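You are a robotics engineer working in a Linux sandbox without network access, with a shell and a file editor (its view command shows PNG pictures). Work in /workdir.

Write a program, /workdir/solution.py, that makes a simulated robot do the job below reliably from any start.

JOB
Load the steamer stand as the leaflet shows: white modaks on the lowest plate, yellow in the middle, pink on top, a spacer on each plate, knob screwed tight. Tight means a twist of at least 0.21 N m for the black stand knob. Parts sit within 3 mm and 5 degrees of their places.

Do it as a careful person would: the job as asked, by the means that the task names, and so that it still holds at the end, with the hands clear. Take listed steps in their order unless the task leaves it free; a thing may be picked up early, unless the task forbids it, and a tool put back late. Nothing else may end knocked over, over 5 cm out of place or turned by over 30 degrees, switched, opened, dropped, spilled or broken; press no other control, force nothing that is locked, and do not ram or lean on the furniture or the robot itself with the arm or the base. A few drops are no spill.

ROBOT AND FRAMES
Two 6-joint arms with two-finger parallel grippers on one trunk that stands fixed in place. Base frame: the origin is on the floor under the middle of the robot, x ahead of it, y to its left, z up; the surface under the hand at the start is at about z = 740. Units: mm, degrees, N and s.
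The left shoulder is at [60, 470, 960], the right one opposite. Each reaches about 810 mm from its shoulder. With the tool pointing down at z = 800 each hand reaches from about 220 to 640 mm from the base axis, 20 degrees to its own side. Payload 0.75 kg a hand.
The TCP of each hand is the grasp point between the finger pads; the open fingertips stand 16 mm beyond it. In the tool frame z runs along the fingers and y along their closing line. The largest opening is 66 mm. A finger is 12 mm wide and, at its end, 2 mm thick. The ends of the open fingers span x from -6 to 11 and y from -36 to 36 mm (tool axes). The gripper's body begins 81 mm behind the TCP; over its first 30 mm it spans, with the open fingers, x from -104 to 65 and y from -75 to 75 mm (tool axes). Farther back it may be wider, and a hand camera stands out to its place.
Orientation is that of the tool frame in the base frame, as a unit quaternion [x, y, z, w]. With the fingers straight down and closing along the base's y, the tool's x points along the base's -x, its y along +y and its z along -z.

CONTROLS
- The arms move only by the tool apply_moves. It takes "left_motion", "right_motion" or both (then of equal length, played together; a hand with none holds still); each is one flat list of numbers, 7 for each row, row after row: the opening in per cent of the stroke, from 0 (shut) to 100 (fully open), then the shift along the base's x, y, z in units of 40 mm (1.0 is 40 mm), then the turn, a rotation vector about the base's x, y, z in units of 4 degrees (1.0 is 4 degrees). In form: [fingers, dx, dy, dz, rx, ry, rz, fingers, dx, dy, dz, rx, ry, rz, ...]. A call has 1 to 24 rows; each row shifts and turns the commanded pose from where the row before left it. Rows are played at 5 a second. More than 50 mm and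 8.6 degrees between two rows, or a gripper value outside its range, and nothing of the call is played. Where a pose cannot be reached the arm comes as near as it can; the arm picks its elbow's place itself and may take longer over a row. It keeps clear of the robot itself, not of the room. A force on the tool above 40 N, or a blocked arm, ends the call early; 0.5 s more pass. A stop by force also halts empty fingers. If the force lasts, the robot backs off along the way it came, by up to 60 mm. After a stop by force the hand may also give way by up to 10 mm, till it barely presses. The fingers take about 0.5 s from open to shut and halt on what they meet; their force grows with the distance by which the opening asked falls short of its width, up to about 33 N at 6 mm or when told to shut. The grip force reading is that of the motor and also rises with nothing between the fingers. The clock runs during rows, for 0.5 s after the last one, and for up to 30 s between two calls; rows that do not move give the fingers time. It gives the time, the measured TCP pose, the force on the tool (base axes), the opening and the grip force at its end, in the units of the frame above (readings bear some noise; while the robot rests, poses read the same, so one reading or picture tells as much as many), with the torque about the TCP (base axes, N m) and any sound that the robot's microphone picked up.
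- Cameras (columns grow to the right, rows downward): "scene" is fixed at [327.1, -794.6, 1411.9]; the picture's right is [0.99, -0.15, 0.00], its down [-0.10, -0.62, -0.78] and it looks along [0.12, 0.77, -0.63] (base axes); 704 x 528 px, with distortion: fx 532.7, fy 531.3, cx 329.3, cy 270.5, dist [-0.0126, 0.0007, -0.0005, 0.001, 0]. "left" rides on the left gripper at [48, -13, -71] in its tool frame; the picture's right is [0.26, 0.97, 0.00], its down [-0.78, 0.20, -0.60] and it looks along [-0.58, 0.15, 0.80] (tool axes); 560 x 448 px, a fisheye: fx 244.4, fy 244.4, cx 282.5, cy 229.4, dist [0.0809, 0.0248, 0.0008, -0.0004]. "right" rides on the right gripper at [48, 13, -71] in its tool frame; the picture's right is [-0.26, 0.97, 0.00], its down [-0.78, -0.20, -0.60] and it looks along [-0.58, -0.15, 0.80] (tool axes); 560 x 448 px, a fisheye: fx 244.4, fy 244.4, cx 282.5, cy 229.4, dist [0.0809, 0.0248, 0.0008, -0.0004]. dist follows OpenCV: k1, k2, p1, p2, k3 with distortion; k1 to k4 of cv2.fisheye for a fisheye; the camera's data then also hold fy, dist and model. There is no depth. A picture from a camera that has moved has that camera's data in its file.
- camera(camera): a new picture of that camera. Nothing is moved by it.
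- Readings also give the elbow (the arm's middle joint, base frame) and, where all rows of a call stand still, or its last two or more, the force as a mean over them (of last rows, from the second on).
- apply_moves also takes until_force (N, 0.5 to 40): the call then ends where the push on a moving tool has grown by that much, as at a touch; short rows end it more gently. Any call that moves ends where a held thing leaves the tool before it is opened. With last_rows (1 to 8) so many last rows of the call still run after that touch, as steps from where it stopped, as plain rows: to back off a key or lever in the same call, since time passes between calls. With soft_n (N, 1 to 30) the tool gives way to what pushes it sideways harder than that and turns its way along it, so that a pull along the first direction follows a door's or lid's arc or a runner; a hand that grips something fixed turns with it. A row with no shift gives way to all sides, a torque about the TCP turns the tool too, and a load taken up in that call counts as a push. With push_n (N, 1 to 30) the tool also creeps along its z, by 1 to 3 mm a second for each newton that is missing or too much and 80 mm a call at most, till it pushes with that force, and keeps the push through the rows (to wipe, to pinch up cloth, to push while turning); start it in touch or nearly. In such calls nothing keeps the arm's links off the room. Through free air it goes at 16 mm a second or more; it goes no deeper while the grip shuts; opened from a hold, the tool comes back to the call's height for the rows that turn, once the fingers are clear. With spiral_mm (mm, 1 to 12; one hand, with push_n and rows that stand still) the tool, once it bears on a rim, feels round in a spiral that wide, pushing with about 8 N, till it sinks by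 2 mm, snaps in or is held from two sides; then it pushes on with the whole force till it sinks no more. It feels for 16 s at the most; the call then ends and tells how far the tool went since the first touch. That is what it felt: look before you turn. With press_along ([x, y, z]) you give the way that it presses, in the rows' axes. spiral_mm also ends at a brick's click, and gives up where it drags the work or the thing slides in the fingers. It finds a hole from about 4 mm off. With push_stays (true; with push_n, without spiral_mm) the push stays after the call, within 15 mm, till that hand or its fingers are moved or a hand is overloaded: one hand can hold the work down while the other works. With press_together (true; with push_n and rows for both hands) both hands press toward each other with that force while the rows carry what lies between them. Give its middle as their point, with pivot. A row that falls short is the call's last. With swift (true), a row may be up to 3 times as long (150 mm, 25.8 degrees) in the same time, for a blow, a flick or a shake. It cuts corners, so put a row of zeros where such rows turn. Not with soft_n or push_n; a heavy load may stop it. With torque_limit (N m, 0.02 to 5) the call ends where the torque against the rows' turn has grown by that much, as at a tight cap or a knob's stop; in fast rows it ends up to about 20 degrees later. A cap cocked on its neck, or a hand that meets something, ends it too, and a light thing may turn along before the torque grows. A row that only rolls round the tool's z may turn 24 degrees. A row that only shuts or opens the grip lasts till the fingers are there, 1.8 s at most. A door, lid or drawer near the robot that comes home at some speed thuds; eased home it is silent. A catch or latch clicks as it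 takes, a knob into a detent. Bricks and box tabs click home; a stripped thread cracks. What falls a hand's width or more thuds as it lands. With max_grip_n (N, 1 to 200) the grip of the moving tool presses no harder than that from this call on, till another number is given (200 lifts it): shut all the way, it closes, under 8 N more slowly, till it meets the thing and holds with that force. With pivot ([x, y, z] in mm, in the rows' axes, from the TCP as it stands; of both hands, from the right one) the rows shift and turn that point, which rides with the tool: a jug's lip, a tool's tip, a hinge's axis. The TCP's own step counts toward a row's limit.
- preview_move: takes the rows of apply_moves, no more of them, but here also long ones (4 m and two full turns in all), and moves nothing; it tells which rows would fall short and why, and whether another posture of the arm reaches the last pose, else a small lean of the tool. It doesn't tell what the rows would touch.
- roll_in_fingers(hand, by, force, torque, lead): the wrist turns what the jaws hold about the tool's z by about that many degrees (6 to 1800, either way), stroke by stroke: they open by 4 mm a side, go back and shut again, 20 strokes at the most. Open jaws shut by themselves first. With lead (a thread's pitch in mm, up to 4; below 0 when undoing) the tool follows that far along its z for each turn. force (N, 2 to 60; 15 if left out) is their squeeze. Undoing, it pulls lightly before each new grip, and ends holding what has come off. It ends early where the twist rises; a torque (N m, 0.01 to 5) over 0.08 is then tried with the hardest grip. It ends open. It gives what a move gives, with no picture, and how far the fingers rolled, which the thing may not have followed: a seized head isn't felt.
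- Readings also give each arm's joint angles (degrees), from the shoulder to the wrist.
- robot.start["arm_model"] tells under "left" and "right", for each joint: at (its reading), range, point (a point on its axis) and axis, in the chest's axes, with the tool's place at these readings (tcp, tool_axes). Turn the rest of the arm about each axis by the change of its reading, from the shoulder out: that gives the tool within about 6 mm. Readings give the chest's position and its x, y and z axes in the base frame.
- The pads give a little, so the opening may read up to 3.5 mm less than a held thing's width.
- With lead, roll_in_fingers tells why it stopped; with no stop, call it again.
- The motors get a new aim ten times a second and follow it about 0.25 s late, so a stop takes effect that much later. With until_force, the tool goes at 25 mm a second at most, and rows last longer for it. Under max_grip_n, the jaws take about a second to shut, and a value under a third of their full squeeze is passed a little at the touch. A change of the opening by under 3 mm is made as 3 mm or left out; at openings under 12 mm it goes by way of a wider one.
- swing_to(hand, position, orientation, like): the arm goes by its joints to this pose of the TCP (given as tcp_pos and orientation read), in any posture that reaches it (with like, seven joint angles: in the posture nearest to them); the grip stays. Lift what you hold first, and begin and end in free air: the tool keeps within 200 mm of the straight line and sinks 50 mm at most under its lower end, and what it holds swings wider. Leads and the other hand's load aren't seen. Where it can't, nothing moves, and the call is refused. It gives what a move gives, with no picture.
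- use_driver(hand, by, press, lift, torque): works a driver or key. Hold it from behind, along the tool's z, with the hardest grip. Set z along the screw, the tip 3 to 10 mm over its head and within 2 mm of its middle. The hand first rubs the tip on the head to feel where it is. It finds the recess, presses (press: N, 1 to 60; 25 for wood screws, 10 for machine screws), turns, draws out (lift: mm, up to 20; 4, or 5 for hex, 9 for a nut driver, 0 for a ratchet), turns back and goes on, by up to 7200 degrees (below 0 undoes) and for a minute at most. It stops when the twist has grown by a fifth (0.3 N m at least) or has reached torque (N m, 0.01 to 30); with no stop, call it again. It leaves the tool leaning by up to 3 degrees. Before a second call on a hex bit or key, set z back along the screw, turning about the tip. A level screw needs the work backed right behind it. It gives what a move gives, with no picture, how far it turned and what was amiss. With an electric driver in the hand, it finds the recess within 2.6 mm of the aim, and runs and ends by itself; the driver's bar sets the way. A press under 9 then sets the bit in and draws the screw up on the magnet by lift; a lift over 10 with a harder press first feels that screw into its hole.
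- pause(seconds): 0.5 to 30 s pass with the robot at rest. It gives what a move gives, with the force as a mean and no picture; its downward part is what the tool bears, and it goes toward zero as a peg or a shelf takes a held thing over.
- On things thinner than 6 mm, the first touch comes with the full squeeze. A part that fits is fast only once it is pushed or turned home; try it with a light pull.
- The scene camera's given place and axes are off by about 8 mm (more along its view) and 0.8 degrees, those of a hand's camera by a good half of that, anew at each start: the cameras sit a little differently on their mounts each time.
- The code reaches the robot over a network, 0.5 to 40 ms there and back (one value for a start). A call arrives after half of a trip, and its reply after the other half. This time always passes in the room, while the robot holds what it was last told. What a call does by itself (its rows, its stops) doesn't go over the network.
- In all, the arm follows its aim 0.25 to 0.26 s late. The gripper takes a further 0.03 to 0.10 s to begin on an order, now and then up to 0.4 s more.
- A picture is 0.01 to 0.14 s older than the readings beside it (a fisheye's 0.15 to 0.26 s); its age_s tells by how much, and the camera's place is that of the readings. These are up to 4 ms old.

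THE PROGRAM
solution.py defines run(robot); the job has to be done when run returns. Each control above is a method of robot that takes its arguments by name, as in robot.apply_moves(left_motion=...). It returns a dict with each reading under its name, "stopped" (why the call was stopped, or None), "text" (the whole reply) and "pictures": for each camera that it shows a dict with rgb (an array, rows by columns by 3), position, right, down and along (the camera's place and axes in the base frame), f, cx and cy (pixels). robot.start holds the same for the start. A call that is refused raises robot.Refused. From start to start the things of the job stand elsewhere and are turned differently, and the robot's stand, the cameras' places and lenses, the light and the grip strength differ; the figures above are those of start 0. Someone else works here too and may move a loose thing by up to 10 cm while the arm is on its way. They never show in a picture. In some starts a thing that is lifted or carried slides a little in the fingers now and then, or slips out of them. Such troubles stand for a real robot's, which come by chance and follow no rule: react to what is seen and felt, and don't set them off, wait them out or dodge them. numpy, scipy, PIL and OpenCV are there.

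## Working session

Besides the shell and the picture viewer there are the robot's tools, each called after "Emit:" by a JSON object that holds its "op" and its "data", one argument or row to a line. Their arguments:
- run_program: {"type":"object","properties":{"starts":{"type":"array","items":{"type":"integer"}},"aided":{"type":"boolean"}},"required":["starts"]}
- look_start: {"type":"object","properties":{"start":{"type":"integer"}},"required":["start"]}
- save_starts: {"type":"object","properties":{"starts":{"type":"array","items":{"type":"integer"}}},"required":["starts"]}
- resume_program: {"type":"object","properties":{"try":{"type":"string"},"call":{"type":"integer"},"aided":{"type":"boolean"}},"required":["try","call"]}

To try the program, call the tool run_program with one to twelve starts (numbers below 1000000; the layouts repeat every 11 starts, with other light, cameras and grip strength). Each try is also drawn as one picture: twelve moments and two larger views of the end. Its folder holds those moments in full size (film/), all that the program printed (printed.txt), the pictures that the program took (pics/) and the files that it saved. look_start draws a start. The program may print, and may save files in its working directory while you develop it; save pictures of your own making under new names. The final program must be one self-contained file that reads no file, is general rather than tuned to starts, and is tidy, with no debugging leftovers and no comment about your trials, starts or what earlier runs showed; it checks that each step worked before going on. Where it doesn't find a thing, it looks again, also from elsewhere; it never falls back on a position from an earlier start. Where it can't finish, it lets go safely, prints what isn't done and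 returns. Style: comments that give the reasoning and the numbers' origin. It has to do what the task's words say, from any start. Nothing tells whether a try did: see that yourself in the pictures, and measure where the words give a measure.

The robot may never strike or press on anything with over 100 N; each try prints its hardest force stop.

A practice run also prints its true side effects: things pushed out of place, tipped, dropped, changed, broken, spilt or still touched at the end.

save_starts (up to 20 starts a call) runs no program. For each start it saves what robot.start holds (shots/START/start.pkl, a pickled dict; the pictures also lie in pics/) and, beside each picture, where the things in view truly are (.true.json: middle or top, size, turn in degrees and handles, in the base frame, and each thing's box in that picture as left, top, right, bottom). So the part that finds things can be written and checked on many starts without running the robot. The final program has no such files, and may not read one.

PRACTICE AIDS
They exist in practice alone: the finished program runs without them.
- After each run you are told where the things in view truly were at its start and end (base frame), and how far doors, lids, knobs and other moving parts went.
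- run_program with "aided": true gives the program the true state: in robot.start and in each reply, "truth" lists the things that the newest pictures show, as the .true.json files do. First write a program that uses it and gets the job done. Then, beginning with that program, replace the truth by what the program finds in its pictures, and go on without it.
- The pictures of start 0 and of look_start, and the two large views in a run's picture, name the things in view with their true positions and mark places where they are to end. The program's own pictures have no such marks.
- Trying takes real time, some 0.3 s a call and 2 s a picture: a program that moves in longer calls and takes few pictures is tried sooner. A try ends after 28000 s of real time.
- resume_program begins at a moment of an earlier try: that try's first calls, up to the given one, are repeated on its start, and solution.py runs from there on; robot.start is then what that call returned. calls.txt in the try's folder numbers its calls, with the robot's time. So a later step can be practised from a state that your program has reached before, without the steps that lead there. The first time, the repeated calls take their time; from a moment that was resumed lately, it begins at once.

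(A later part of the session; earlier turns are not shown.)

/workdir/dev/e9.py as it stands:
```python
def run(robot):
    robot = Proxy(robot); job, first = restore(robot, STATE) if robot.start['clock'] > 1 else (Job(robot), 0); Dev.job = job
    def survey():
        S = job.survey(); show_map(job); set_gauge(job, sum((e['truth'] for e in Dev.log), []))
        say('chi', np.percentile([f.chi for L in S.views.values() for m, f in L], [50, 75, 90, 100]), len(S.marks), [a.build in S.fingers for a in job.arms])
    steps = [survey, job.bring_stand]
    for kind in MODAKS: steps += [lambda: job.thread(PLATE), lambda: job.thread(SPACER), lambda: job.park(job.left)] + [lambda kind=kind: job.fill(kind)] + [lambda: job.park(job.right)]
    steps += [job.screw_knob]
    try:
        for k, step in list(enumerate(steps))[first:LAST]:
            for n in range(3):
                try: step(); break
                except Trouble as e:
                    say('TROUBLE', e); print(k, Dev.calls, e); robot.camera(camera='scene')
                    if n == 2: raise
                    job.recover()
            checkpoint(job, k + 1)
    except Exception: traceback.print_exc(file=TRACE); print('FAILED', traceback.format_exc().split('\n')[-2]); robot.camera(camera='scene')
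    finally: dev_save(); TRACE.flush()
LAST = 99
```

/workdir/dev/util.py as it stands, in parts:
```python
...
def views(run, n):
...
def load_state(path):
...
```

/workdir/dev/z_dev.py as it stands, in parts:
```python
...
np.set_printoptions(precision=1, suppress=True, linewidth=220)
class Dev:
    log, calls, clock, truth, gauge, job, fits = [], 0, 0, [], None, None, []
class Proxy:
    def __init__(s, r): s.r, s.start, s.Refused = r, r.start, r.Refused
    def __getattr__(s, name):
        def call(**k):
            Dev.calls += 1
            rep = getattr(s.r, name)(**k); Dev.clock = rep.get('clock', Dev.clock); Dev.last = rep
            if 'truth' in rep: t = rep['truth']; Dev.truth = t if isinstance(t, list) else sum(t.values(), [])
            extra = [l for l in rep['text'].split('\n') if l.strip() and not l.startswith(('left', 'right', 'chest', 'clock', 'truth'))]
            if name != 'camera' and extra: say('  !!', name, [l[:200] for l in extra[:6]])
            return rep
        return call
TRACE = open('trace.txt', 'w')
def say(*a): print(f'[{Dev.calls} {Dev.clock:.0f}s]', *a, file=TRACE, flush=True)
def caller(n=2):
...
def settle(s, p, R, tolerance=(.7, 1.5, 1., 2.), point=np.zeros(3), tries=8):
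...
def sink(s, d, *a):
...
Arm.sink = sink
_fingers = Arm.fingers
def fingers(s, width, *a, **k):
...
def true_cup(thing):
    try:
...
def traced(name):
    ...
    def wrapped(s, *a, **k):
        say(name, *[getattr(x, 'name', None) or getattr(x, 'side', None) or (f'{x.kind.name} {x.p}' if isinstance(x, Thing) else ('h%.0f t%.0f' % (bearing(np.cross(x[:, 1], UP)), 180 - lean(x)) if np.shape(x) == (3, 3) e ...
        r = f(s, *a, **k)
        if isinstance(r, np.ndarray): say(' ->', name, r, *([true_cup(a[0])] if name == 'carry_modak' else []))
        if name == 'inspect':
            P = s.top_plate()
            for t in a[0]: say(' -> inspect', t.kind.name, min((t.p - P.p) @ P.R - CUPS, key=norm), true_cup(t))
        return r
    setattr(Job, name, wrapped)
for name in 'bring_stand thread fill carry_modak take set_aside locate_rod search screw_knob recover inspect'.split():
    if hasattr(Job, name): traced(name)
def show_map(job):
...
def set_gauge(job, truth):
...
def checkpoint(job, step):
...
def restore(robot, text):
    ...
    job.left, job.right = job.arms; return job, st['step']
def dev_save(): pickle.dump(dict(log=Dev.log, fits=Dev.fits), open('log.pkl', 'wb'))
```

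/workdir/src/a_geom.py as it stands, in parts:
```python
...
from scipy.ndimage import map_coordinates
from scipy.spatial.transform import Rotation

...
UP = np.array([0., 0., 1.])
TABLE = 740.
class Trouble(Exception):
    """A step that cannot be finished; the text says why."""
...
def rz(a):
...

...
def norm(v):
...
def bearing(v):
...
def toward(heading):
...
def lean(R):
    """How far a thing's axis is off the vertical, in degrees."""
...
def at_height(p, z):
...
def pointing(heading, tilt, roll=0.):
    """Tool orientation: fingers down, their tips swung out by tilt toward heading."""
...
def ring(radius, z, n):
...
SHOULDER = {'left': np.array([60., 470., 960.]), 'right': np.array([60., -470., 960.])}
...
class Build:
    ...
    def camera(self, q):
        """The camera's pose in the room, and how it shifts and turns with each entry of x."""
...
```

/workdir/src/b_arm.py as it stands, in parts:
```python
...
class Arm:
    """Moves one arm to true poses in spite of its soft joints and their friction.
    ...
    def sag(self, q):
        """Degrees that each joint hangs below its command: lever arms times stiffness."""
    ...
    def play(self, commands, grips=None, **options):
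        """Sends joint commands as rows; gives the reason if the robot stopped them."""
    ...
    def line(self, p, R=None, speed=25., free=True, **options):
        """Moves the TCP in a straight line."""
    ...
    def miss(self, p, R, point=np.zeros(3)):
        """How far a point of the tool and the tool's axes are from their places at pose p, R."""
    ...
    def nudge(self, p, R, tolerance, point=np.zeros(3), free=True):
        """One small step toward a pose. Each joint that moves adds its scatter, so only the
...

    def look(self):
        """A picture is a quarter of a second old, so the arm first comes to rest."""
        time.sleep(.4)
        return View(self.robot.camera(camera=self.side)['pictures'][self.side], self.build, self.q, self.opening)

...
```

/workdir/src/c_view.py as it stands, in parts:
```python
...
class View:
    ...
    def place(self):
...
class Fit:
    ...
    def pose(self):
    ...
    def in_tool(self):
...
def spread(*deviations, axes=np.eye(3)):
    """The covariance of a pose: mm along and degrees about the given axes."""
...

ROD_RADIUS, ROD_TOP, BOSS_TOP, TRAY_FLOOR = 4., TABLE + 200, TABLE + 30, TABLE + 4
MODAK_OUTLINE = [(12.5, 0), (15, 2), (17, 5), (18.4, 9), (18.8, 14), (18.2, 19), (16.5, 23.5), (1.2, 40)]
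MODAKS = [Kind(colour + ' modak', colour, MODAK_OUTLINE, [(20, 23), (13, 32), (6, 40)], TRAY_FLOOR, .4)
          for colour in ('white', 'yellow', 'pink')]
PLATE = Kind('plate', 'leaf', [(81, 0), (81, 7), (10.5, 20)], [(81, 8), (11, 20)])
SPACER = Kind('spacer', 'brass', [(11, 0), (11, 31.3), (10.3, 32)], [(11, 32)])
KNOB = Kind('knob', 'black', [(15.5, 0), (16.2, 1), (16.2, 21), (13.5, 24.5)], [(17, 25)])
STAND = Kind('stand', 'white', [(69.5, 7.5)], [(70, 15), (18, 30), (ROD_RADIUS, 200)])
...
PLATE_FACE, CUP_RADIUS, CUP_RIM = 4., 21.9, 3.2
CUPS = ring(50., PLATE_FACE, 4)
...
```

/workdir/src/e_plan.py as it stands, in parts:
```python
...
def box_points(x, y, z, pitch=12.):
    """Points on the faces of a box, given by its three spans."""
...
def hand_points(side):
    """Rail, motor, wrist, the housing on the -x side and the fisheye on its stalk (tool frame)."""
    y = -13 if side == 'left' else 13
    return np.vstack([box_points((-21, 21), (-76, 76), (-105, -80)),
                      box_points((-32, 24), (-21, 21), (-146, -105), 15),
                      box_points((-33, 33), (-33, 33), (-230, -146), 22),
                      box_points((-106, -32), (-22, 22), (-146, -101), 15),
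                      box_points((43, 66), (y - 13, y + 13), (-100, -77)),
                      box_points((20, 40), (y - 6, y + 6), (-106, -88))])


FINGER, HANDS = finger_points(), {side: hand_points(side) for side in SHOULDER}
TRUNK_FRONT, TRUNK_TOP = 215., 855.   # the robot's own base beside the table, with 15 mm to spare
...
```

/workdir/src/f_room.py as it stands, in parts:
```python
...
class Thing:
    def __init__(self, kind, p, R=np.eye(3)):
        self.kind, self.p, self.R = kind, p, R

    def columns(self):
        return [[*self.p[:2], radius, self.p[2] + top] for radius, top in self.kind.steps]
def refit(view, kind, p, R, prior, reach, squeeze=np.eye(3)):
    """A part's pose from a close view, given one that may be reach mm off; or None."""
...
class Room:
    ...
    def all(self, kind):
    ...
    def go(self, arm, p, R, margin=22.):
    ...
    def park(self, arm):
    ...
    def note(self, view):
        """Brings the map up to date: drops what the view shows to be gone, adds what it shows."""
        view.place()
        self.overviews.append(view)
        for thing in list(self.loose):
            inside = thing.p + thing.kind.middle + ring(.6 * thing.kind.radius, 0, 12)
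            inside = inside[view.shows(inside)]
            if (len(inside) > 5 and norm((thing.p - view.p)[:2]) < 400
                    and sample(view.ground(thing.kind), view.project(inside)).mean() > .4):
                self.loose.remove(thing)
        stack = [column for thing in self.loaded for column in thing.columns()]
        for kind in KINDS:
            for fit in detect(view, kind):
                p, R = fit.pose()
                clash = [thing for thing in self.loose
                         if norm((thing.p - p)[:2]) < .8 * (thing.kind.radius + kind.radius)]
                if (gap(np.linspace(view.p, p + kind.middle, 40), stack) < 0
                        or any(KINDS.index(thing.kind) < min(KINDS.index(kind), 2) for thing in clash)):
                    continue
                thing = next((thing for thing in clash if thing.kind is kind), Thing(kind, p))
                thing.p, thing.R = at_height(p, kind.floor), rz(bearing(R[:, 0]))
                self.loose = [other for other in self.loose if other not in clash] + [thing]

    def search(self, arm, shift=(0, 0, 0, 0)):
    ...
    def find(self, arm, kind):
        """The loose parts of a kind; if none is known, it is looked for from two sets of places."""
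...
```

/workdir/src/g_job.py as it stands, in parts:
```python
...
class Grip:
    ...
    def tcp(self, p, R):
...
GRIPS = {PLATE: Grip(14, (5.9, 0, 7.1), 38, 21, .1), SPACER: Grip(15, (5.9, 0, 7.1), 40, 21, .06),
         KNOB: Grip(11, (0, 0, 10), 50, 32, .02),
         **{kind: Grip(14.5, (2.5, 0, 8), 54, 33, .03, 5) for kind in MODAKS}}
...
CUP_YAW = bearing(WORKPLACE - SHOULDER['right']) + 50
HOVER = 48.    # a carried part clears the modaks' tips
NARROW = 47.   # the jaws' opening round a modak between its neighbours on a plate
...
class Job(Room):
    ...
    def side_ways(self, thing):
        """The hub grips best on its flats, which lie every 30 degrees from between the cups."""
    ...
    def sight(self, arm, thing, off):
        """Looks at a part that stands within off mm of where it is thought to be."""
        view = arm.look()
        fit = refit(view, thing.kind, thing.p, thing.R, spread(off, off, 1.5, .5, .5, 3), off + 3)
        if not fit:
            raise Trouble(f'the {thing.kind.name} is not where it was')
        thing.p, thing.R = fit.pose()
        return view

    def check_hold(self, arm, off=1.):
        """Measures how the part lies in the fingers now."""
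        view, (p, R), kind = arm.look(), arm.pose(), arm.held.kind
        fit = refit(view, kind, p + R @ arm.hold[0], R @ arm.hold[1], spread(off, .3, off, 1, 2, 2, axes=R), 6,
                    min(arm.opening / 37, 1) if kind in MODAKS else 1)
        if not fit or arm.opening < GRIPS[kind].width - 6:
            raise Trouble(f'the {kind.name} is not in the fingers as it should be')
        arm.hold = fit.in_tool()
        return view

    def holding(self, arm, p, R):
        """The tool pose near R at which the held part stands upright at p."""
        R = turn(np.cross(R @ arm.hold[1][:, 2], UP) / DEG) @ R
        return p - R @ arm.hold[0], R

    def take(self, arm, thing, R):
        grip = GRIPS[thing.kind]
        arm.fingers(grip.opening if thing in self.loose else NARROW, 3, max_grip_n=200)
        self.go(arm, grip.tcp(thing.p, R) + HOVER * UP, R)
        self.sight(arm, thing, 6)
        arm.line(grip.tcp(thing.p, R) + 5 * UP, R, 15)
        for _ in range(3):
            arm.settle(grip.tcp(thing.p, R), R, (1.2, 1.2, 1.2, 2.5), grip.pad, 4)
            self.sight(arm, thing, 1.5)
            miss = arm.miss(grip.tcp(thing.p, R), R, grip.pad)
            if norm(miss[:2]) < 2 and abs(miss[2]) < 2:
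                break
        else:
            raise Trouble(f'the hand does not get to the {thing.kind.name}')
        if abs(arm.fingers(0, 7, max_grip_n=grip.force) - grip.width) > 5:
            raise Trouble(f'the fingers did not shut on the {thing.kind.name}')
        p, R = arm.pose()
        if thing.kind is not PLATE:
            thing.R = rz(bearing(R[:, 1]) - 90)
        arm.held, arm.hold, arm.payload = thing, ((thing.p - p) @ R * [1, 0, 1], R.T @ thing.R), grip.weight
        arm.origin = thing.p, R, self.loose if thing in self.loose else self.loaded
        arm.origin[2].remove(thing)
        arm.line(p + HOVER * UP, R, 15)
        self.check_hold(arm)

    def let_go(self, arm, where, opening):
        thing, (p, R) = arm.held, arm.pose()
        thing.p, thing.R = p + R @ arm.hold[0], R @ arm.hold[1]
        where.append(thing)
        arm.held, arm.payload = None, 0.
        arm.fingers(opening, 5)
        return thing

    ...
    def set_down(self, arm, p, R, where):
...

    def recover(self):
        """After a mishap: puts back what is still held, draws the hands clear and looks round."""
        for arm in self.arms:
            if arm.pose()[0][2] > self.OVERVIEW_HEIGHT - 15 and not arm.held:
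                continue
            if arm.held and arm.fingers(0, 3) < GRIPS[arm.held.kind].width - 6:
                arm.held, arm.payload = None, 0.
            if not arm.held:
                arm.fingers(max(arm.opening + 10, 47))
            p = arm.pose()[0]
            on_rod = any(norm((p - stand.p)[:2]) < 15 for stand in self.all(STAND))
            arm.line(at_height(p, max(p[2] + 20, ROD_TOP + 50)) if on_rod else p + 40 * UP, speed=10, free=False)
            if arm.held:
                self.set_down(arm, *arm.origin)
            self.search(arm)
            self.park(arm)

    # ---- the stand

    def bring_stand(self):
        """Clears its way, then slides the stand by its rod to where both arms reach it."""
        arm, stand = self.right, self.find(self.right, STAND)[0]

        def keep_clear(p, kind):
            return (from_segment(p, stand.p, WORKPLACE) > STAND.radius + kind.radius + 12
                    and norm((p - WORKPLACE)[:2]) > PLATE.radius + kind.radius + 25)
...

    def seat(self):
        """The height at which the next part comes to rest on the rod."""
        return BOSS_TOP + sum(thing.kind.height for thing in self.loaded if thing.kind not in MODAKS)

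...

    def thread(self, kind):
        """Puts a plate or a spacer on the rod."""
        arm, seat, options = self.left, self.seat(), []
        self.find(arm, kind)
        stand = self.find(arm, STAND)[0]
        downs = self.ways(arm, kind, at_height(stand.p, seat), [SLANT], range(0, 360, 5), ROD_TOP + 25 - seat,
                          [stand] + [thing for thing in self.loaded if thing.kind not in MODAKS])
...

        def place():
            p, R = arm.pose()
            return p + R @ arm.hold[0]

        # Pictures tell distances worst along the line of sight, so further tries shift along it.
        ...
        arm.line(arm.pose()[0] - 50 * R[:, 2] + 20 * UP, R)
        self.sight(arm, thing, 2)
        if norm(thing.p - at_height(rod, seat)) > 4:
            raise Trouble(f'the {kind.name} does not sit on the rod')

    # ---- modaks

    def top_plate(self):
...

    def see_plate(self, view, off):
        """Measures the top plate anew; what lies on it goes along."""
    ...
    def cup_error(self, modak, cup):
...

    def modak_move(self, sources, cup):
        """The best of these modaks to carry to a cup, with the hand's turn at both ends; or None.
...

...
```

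```bash
cd /workdir && python3 - <<'EOF'
def sub(p, pairs):
    s=open(p).read()
    for a,b in pairs:
        if isinstance(a,tuple): a=s[s.index(a[0]):s.index(a[1]) if a[1] else None]
        assert s.count(a)==1,(p,a[:60],s.count(a)); s=s.replace(a,b)
    open(p,'w').write(s)
open('dev/ed.py','w').write('''def sub(p, pairs):
    s=open(p).read()
    for a,b in pairs:
        if isinstance(a,tuple): i=s.index(a[0]); a=s[i:s.index(a[1],i) if a[1] else None]
        assert s.count(a)==1,(p,a[:60],s.count(a)); s=s.replace(a,b)
    open(p,'w').write(s)
''')
sub('src/a_geom.py',[("from scipy.spatial","from scipy.optimize import linear_sum_assignment\nfrom scipy.spatial")])
sub('src/c_view.py',[("TABLE + 30, TABLE + 4","TABLE + 30, TABLE + 5")])
sub('src/e_plan.py',[(("    y = -13 if side","FINGER, HANDS"),'''    right = np.vstack([box_points((-21, 21), (-76, 76), (-105, -80)),
                       *(ring(31, z, 16) for z in range(-93, -147, -13)),
                       box_points((-33, 33), (-33, 33), (-230, -146), 22),
                       box_points((-106, -32), (-22, 22), (-146, -101), 15),
                       box_points((43, 66), (0, 26), (-100, -77)),
                       box_points((20, 40), (7, 19), (-106, -88)),
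                       box_points((20, 34), (-12, 7), (-106, -93))])
    return right if side == 'right' else right * [1, -1, 1]


''')])
sub('src/f_room.py',[("        self.overviews.append(view)\n","        self.overviews = self.overviews[-31:] + [view]\n")])
sub('src/b_arm.py',[("    def look(self):",'''    def roll(self, to, pace, stance, **options):
        """Turns the last joint alone by pace degrees a row, the others being commanded to stance."""
        angles = np.linspace(self.q[5], to, int(abs(to - self.q[5]) / pace) + 2)
        return self.play([np.r_[stance[:5], angle] for angle in [*angles, to]], **options)

    def look(self):''')])
sub('src/g_job.py',[
("""spread(off, off, 1.5, .5, .5, 3), off + 3)""","""spread(off, off, 1.5, .5, .5, 5), off + 3)"""),
(("    def check_hold(","    def holding("),'''    def check_hold(self, arm):
        """Measures how the part lies in the fingers now. They flatten a modak from 37 mm on."""
        view, (p, R), kind = arm.look(), arm.pose(), arm.held.kind
        fit = refit(view, kind, p + R @ arm.hold[0], R @ arm.hold[1], spread(.8, .3, .8, 1.5, 2, 3, axes=R), 6,
                    R @ np.diag([1, min(arm.opening / 37, 1), 1]) @ R.T)
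        if not fit or arm.opening < GRIPS[kind].width - 6:
            raise Trouble(f'the {kind.name} is not in the fingers as it should be')
        arm.hold = fit.in_tool()
        return view

'''),
("""        if thing.kind is not PLATE:
            thing.R = rz(bearing(R[:, 1]) - 90)
""",""),
(("    def modak_move(",None),'''    def modak_ways(self, kind, p, without, opening):
        """For each tilt of the hand, the easiest way to hold a modak at p."""
        plate = self.top_plate()
        without = without + [thing for thing in self.loaded if thing.kind is PLATE or thing.p[2] < plate.p[2]]
        return {tilt: way for tilt in (-10, 0, 10, 20, 30, 40) for way in
                self.ways(self.right, kind, p, [tilt], range(0, 360, 6), HOVER, without, opening)[:1]}

    def modak_move(self, kind, placed, slack):
        """The next modak to carry, the hand's turn at both ends, and its cup. The hand keeps its
        tilt, so that the modak stays upright; far ones on the tray need much tilt, which the rod
        allows at two cups only. So all four are shared out at once, and one that is placed already
        may have to make way. The far cups come first."""
        plate = self.top_plate()
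        things = placed + (self.find(self.right, kind) if len(placed) < len(CUPS) else [])
        cups = sorted(CUPS, key=lambda cup: -norm(plate.p + plate.R @ cup - SHOULDER['right']))
        sitting = [[thing for thing in placed if self.cup_error(thing, cup) < 2 * kind.radius] for cup in cups]
        ups = [self.modak_ways(kind, thing.p, [thing], NARROW if thing in placed else None) for thing in things]
        downs = [self.modak_ways(kind, plate.p + plate.R @ cup, there, NARROW) for cup, there in zip(cups, sitting)]
        costs, moves = np.full((len(cups), len(things)), 9.), {}
        for (i, cup), (k, thing) in itertools.product(enumerate(cups), enumerate(things)):
            if thing in placed and self.cup_error(thing, cup) < slack:
                costs[i, k] = -1
                continue
            for tilt in ups[k].keys() & downs[i].keys():
                cost = ups[k][tilt][0] + downs[i][tilt][0] + tilt / 400 + (thing not in sitting[i])
                if cost < costs[i, k]:
                    costs[i, k] = cost
                    if sitting[i] in ([], [thing]):
                        moves[i, k] = thing, pointing(*ups[k][tilt][1:]), pointing(*downs[i][tilt][1:]), cup
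        for pair in zip(*linear_sum_assignment(costs)):
            if pair in moves:
                return moves[pair]
        raise Trouble(f'no {kind.name} is within reach')

    def see_modak(self, view, thing, off):
        """Measures a modak on the top plate, which the same view has just measured."""
        plate = self.top_plate()
        p = plate.p + plate.R @ at_height((thing.p - plate.p) @ plate.R, PLATE_FACE)
        fit = refit(view, thing.kind, p, plate.R, spread(off, off, .2, .3, .3, 10, axes=plate.R), off + 2)
        if fit and fit.share > .35 and fit.seen > .7:
            thing.p, thing.R = fit.pose()
            thing.checked = True
        return thing.checked

    def carry_modak(self, thing, up, R, cup):
        arm, plate = self.right, self.top_plate()

        def at(rise):
            return self.holding(arm, plate.p + plate.R @ cup + rise * UP, R)

        self.take(arm, thing, up)
        self.go(arm, *at(HOVER), 15)
        self.see_plate(self.check_hold(arm), 4)
        arm.line(*at(6), 12)
        self.see_plate(self.check_hold(arm), 1.5)
        arm.settle(*at(2.5), (.7, 1.2, 1.5, 3), arm.hold[0], 6)
        arm.nudge(*at(0), (.7, 1.2, 1.5, 3), arm.hold[0], False)
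        self.let_go(arm, self.loaded, NARROW)
        arm.line(arm.pose()[0] + HOVER * UP, R, 15)
        view = arm.look()
        self.see_plate(view, 2)
        self.see_modak(view, thing, 3)

    def check_modak(self, thing):
        """Looks for a modak on the plate from up to three sides, and forgets it if it is not there."""
        arm = self.right
        arm.fingers(66, 3)
        for _, heading, tilt in sorted(self.modak_ways(thing.kind, thing.p, [thing], None).values())[:3]:
            R = pointing(heading, tilt)
            self.go(arm, GRIPS[thing.kind].tcp(thing.p, R) + HOVER * UP, R, 15)
            view = arm.look()
            self.see_plate(view, 4)
            if self.see_modak(view, thing, 3) or self.see_modak(view, thing, 15):
                return
        self.loaded.remove(thing)
        raise Trouble(f'a {thing.kind.name} is not in its cup')

    def fill(self, kind):
        """Fills the cups of the top plate and mends what sits askew. The slack keeps clear of the
        3 mm that are allowed by more than a measurement may be off."""
        for slack in [1.9] * 8 + [2.5] * 6:
            placed = [thing for thing in self.loaded if thing.kind is kind]
            for thing in placed:
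                if not thing.checked:
                    self.check_modak(thing)
            if all(any(self.cup_error(thing, cup) < slack for thing in placed) for cup in CUPS):
                return self.park(self.right)
            self.carry_modak(*self.modak_move(kind, placed, slack))
        raise Trouble(f'a {kind.name} does not stay in its place')

    # ---- the knob

    def over_rod(self):
        """The left hand's turn for work on the knob: upright, with its last joint in mid range."""
        return pointing(bearing(self.top_plate().p - SHOULDER['left']), 0)

    def set_knob(self):
        """Sets the knob on the rod, where it drops by 6 mm before its thread begins."""
        if self.count(KNOB):
            return
        arm, plate, R = self.left, self.top_plate(), self.over_rod()
        ways = [(way, knob) for knob in self.find(arm, KNOB) for way in self.side_ways(knob)]
        if not ways:
            raise Trouble('the knob is out of reach')
        way, knob = min(ways, key=lambda option: option[0])
        self.take(arm, knob, pointing(*way[1:]))

        def at(z):
            return self.holding(arm, at_height(plate.p, z), R)

        self.go(arm, *at(ROD_TOP + 15), 12)
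        self.see_plate(self.check_hold(arm), 3)
        for _ in range(4):
            arm.line(*at(ROD_TOP + 4), 8)
            self.see_plate(self.check_hold(arm), 1)
            arm.settle(*at(ROD_TOP + 3.5), (.5, 1.5, .8, 3), arm.hold[0], 12)
            arm.sink(10)
            if self.carried(arm)[2] > ROD_TOP - 4.5:
                arm.sink(10, 1.)
            if self.carried(arm)[2] < ROD_TOP - 3:
                self.let_go(arm, self.loaded, GRIPS[KNOB].opening)
                return arm.sink(-15)
            arm.sink(self.carried(arm)[2] - ROD_TOP - 12)
        raise Trouble('the knob does not go on the rod')

    def knob_height(self):
        """How far the knob is above the top spacer, seen from above it."""
        arm, plate, R = self.left, self.top_plate(), self.over_rod()
        self.go(arm, at_height(plate.p, ROD_TOP + 45), R, 12)
        view, seat = arm.look(), PLATE.height + SPACER.height
        self.see_plate(view, 5)
        fit = refit(view, KNOB, plate.p + plate.R @ [0, 0, seat + 4], plate.R, spread(.2, .2, 6, .3, .3, .3), 8)
        if not fit:
            self.loaded.pop()
            raise Trouble('the knob is not on the rod')
        return ((fit.pose()[0] - plate.p) @ plate.R)[2] - seat

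    def stroke(self, idle):
        """Grips the knob and turns it by 300 degrees, or till it is tight; tells which. idle
        gathers the twists read while it runs freely, which are the wrist's own friction. Once the
        twist rises it goes on in small steps and presses harder, so that the stand stays put."""
        arm = self.left
        if abs(arm.fingers(0, 5) - GRIPS[KNOB].width) > 4:
            raise Trouble('the fingers did not shut on the knob')
        stance, step, press, tight = arm.q - arm.sag(arm.q), 100, .7, False
        while arm.q[5] < 145 and not tight:
            stopped = arm.roll(min(arm.q[5] + step, 150), 8, stance + [0, press, 0, 0, 0, 0],
                               **({'torque_limit': .15} if step > 5 else {}))
            if arm.opening < GRIPS[KNOB].width - 5:
                raise Trouble('the knob has left the fingers')
            if not stopped and step > 5:
                idle.append(arm.reply['left_moment'][2])
            twist = arm.reply['left_moment'][2] - np.median(idle)
            tight = twist > TWIST
            step, press = (4, min(press + .04, 1.6)) if stopped or twist > .06 else (100, .7)
        arm.roll(arm.q[5], 8, stance)
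        arm.fingers(44, 3)
        return tight

    def tighten(self):
        """The last joint turns the knob while the others hold their place: roll_in_fingers lets the
        soft arm sink with each stroke. The grip is low enough for the knob's whole way down."""
        arm, R, idle = self.left, self.over_rod(), [.12]
        arm.fingers(44, 3, max_grip_n=200)
        self.knob_height()
        p = GRIPS[KNOB].tcp(at_height(self.top_plate().p, self.seat() - KNOB.height + 2), R)
        arm.line(p + 5 * UP, R, 12)
        for _ in range(14):
            arm.roll(-150, 20, arm.q - arm.sag(arm.q))
            arm.settle(p, rz(-arm.miss(p, R)[5]) @ R, (1., 2., 1., 20), GRIPS[KNOB].pad, 5)
            if self.stroke(idle):
                break
        else:
            raise Trouble('the knob does not get tight')
        arm.line(arm.pose()[0] + 35 * UP, speed=12, free=False)
        if self.knob_height() > 3:
            raise Trouble('the knob is stuck above the spacer')
        self.park(arm)

    def screw_knob(self):
        self.set_knob()
        self.tighten()

    # ---- the whole job

    def attempt(self, step, *arguments):
        """Each step goes by what is known to be done, so it can be taken up again after a mishap."""
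        for tries in range(8):
            try:
                if tries:
                    self.recover()
                return step(*arguments)
            except Trouble as trouble:
                last = trouble
        raise last

    def steps(self):
        """What is to do, in the leaflet's order."""
        yield 'looking round', self.survey
        yield 'bringing the stand within reach', self.bring_stand
        for level, kind in enumerate(MODAKS, 1):
            yield f'plate {level}', self.thread, PLATE, level
            yield f'spacer {level}', self.thread, SPACER, level
            yield f'the {kind.name}s', self.fill, kind
        yield 'the knob', self.screw_knob
'''),
("HOVER = 48. ","TWIST = .3     # N m beyond the wrist's friction: the 0.21 asked for, and room for the reading's noise\nHOVER = 48. "),
("    def holding(",'''    def carried(self, arm):
        p, R = arm.pose()
        return p + R @ arm.hold[0]

    def holding('''),
("""        thing, (p, R) = arm.held, arm.pose()
        thing.p, thing.R = p + R @ arm.hold[0], R @ arm.hold[1]
""","""        thing = arm.held
        thing.p, thing.R, thing.checked = self.carried(arm), arm.pose()[1] @ arm.hold[1], False
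"""),
(("    def recover(","    # ---- the stand"),'''    def recover(self):
        """After a mishap: puts back what is still held, draws the hands clear and looks round. What
        has slipped out over its place on the stand counts as there till a look tells."""
        for arm in self.arms:
            if arm.pose()[0][2] > self.OVERVIEW_HEIGHT - 15 and not arm.held:
                continue
            rod = min((norm(((self.carried(arm) if arm.held else arm.pose()[0]) - stand.p)[:2])
                       for stand in self.all(STAND)), default=np.inf)
            if arm.held and arm.fingers(0, 3) < GRIPS[arm.held.kind].width - 6:
                self.let_go(arm, self.loaded if rod < (70 if arm.held.kind in MODAKS else 8) else [], NARROW)
            elif not arm.held:
                arm.fingers(max(arm.opening, NARROW))
            p = arm.pose()[0]
            arm.line(at_height(p, max(p[2] + 20, ROD_TOP + 50)) if rod < 25 else p + 40 * UP, speed=10, free=False)
            if arm.held:
                self.set_down(arm, *arm.origin)
            self.search(arm)
            self.park(arm)

'''),
('''    def seat(self):''','''    def count(self, kind):
        return sum(thing.kind is kind for thing in self.loaded)

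    def seat(self):'''),
('''    def thread(self, kind):
        """Puts a plate or a spacer on the rod."""
''','''    def put_on_rod(self, kind):
'''),
("""        def place():
            p, R = arm.pose()
            return p + R @ arm.hold[0]
""","""        def place():
            return self.carried(arm)
"""),
(("""        self.sight(arm, thing, 2)
        if norm(thing.p - at_height(rod, seat))""","    # ---- modaks"),'''        self.see_seated(thing)

    def see_seated(self, thing):
        p = at_height(self.all(STAND)[0].p, self.seat() - thing.kind.height)
        fit = refit(self.left.look(), thing.kind, p, rz(bearing(thing.R[:, 0])), spread(3, 3, 1.5, .5, .5, 8), 8)
        if fit and abs(fit.pose()[0][2] - p[2]) < 4:
            (thing.p, thing.R), thing.checked = fit.pose(), True
        return thing.checked

    def thread(self, kind, level):
        """Sees to it that the plate or the spacer of this level sits on the rod."""
        if self.count(kind) < level:
            self.put_on_rod(kind)
        thing = self.loaded[-1]
        for swing in 0, 25, -25:
            if not thing.checked:
                p = at_height(self.all(STAND)[0].p, self.seat() + 45)
                heading = bearing(p - SHOULDER['left']) + swing
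                self.go(self.left, p - 40 * toward(heading), pointing(heading, 35), 15)
                self.see_seated(thing)
        if not thing.checked:
            self.loaded.pop()
            raise Trouble(f'the {kind.name} does not sit on the rod')
        if kind is SPACER:
            self.park(self.left)

'''),
])
sub('src/f_room.py',[("        self.kind, self.p, self.R = kind, p, R\n","        self.kind, self.p, self.R = kind, p, R\n        self.checked = True   # seen since it was last let go\n")])
sub('dev/z_dev.py',[
(("        if isinstance(r, np.ndarray): say","        return r\n"),"""        if isinstance(r, (np.ndarray, float)): say(' ->', name, r)
        if name in ('carry_modak', 'check_modak'): P = s.top_plate(); say(' -> placed', min((a[0].p - P.p) @ P.R - CUPS, key=norm), a[0].checked, true_cup(a[0]))
"""),
("screw_knob recover inspect'","set_knob tighten knob_height recover check_modak'"),
("_fingers = Arm.fingers","""_roll = Arm.roll
def roll(s, to, pace, *a, **k):
    r = _roll(s, to, pace, *a, **k); say('   roll %.0f' % to, '%.1f' % s.q[5], s.pose()[0], 'M', s.reply['left_moment'][2], s.opening); return r
Arm.roll = roll
_follow = Arm.follow
def follow(s, path, free=True, **k):
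    q0, bias = s.q.copy(), s.bias.copy(); _follow(s, path, free, **k); Dev.moves.append((Dev.calls, s.side, caller(), free, q0, np.array(path[-2:]), len(path), s.q.copy(), bias, s.payload))
Arm.follow = follow
_fingers = Arm.fingers"""),
("class Dev:\n","class Dev:\n    moves = []\n"),("fits=Dev.fits)","fits=Dev.fits, moves=Dev.moves)"),
])
open('dev/e9.py','w').write('''def run(robot):
    robot = Proxy(robot); job, first = restore(robot, STATE) if robot.start['clock'] > 1 else (Job(robot), 0); Dev.job = job
    def logged(step):
        def f(*a):
            try: return step(*a)
            except Trouble as e: say('TROUBLE', e); print(Dev.calls, str(e)[:70]); robot.camera(camera='scene'); raise
        return f
    job.recover = logged(job.recover)
    try:
        for k, (name, step, *a) in list(enumerate(job.steps()))[first:LAST]:
            S = job.attempt(logged(step), *a)
            if k == 0:
                show_map(job); set_gauge(job, sum((e['truth'] for e in Dev.log), []))
                say('chi', np.percentile([f.chi for L in S.views.values() for m, f in L], [50, 75, 90, 100]), len(S.marks), [a.build in S.fingers for a in job.arms])
            checkpoint(job, k + 1)
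    except Exception: traceback.print_exc(file=TRACE); print('FAILED', traceback.format_exc().split('\\n')[-2]); robot.camera(camera='scene')
    finally: dev_save(); TRACE.flush()
LAST = 99
''')
EOF
./build.sh dev/z_dev.py dev/e9.py; cd dev; cat > t44.py <<'EOF'
from util import *
for s in 0,1,2,3,4,7:
    job=load_state(f'/workdir/runs/021_start{s}/state_5.py'); arm=job.right; out=[]; t0=time.time()
    for level,kind in enumerate(MODAKS):
        plate=job.top_plate(); out.append('|')
        for _ in range(8):
            placed=[t for t in job.loaded if t.kind is kind]
            if len(placed)==4: break
            try: t,up,R,cup=job.modak_move(kind,placed,1.9)
            except Trouble as e: out.append(str(e)); break
            out.append(('*' if t in placed else '')+'%.0f'%(180-lean(up)))
            if t in job.loose: job.loose.remove(t); job.loaded.append(t)
            t.p=plate.p+plate.R@cup
        job.loaded+=[Thing(PLATE,plate.p+52*UP,plate.R),Thing(SPACER,plate.p+72*UP)]
    print(s,*out,'%.0fs'%(time.time()-t0))
EOF
timeout 550 python3 t44.py
```

```text
0 | 40 0 10 0 | 40 30 10 10 | 20 20 10 10 9s
1 | 40 0 20 0 | 40 30 10 10 | 20 20 10 10 9s
2 | 40 0 30 0 | 40 30 10 10 | 20 10 10 10 9sTraceback (most recent call last):
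  File "/workdir/dev/t44.py", line 9, in <module>
    try: t,up,R,cup=job.modak_move(kind,placed,1.9)
                    ~~~~~~~~~~~~~~^^^^^^^^^^^^^^^^^
  File "/workdir/dev/lib.py", line 1571, in modak_move
    things = placed + (self.find(self.right, kind) if len(placed) < len(CUPS) else [])
                       ~~~~~~~~~^^^^^^^^^^^^^^^^^^
  File "/workdir/dev/lib.py", line 1161, in find
    self.search(arm, shift)
    ~~~~~~~~~~~^^^^^^^^^^^^
  File "/workdir/dev/lib.py", line 1154, in search
    for view in self.overview(arm, shift):
                ~~~~~~~~~~~~~^^^^^^^^^^^^
  File "/workdir/dev/lib.py", line 1126, in overview
    self.go_over(arm, *np.add(place, shift))
    ~~~~~~~~~~~~^^^^^^^^^^^^^^^^^^^^^^^^^^^^
  File "/workdir/dev/lib.py", line 1118, in go_over
    self.go(arm, np.array([x, mirror * y, self.OVERVIEW_HEIGHT]), pointing(mirror * heading, tilt))
    ~~~~~~~^^^^^^^^^^^^^^^^^^^^^^^^^^^^^^^^^^^^^^^^^^^^^^^^^^^^^^^^^^^^^^^^^^^^^^^^^^^^^^^^^^^^^^^^
  File "/workdir/dev/lib.py", line 1114, in go
    arm.sweep(route(arm, arm.joints(p, R), self.columns(), self.shape(arm), margin))
    ~~~~~~~~~^^^^^^^^^^^^^^^^^^^^^^^^^^^^^^^^^^^^^^^^^^^^^^^^^^^^^^^^^^^^^^^^^^^^^^^
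  File "/workdir/dev/lib.py", line 316, in sweep
    self.follow(self.paced([self.q, *fine], speed))
    ~~~~~~~~~~~^^^^^^^^^^^^^^^^^^^^^^^^^^^^^^^^^^^^
  File "/workdir/dev/lib.py", line 280, in follow
    stopped = self.play(commands, **options)
  File "/workdir/dev/lib.py", line 265, in play
    reply = self.note(self.robot.apply_moves(
                      ^^^^^^^^^^
AttributeError: 'Arm' object has no attribute 'robot'
```

```bash
cd /workdir && ls src dev && wc -l src/*.py && cat build.sh
```

```text
dev:
arm0.py
ba.pkl
box1.py
cal1.py
cal1.txt
cal2.py
cal6.pkl
cal8.pkl
calx0.pkl
calx6.pkl
calx8.pkl
cam.py
e1.py
e10.py
e11.py
e2.py
e3.py
e4.py
e5.py
e6.py
e7.py
e8.py
e9.py
ed.py
ev.pkl
geo1.py
grip1.py
jlib.py
kin.py
layouts.py
lib.py
lib_old.py
mc.pkl
mc2.pkl
mkstate.py
mont.py
plate0.py
prof.pkl
ridge.py
sag1.py
sag2.py
sag3.py
st9.py
t1.py
t10.py
t11.py
t12.py
t13.py
t14.py
t15.py
t16.py
t17.py
t18.py
t19.py
t2.py
t20.py
t21.py
t22.py
t23.py
t24.py
t25.py
t26.py
t27.py
t28.py
t29.py
t3.py
t30.py
t31.py
t32.py
t33.py
t34.py
t35.py
t36.py
t37.py
t38.py
t39.py
t4.py
t40.py
t41.py
t42.py
t43.py
t44.py
t5.py
t6.py
t7.py
t8.py
t9.py
util.py
xlib.py
xp.py
z_dev.py

src:
a_geom.py
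b_arm.py
c_view.py
d_survey.py
e_plan.py
f_room.py
g_job.py
  204 src/a_geom.py
  172 src/b_arm.py
  469 src/c_view.py
   94 src/d_survey.py
  121 src/e_plan.py
  161 src/f_room.py
  541 src/g_job.py
 1762 total
#!/bin/bash
# usage: build.sh [extra files]  -> solution.py from the library parts plus the extras
cd /workdir; cat src/[a-y]_*.py > dev/lib.py; cat dev/lib.py "$@" > solution.py; python3 -c "import ast;ast.parse(open('solution.py').read())"
```

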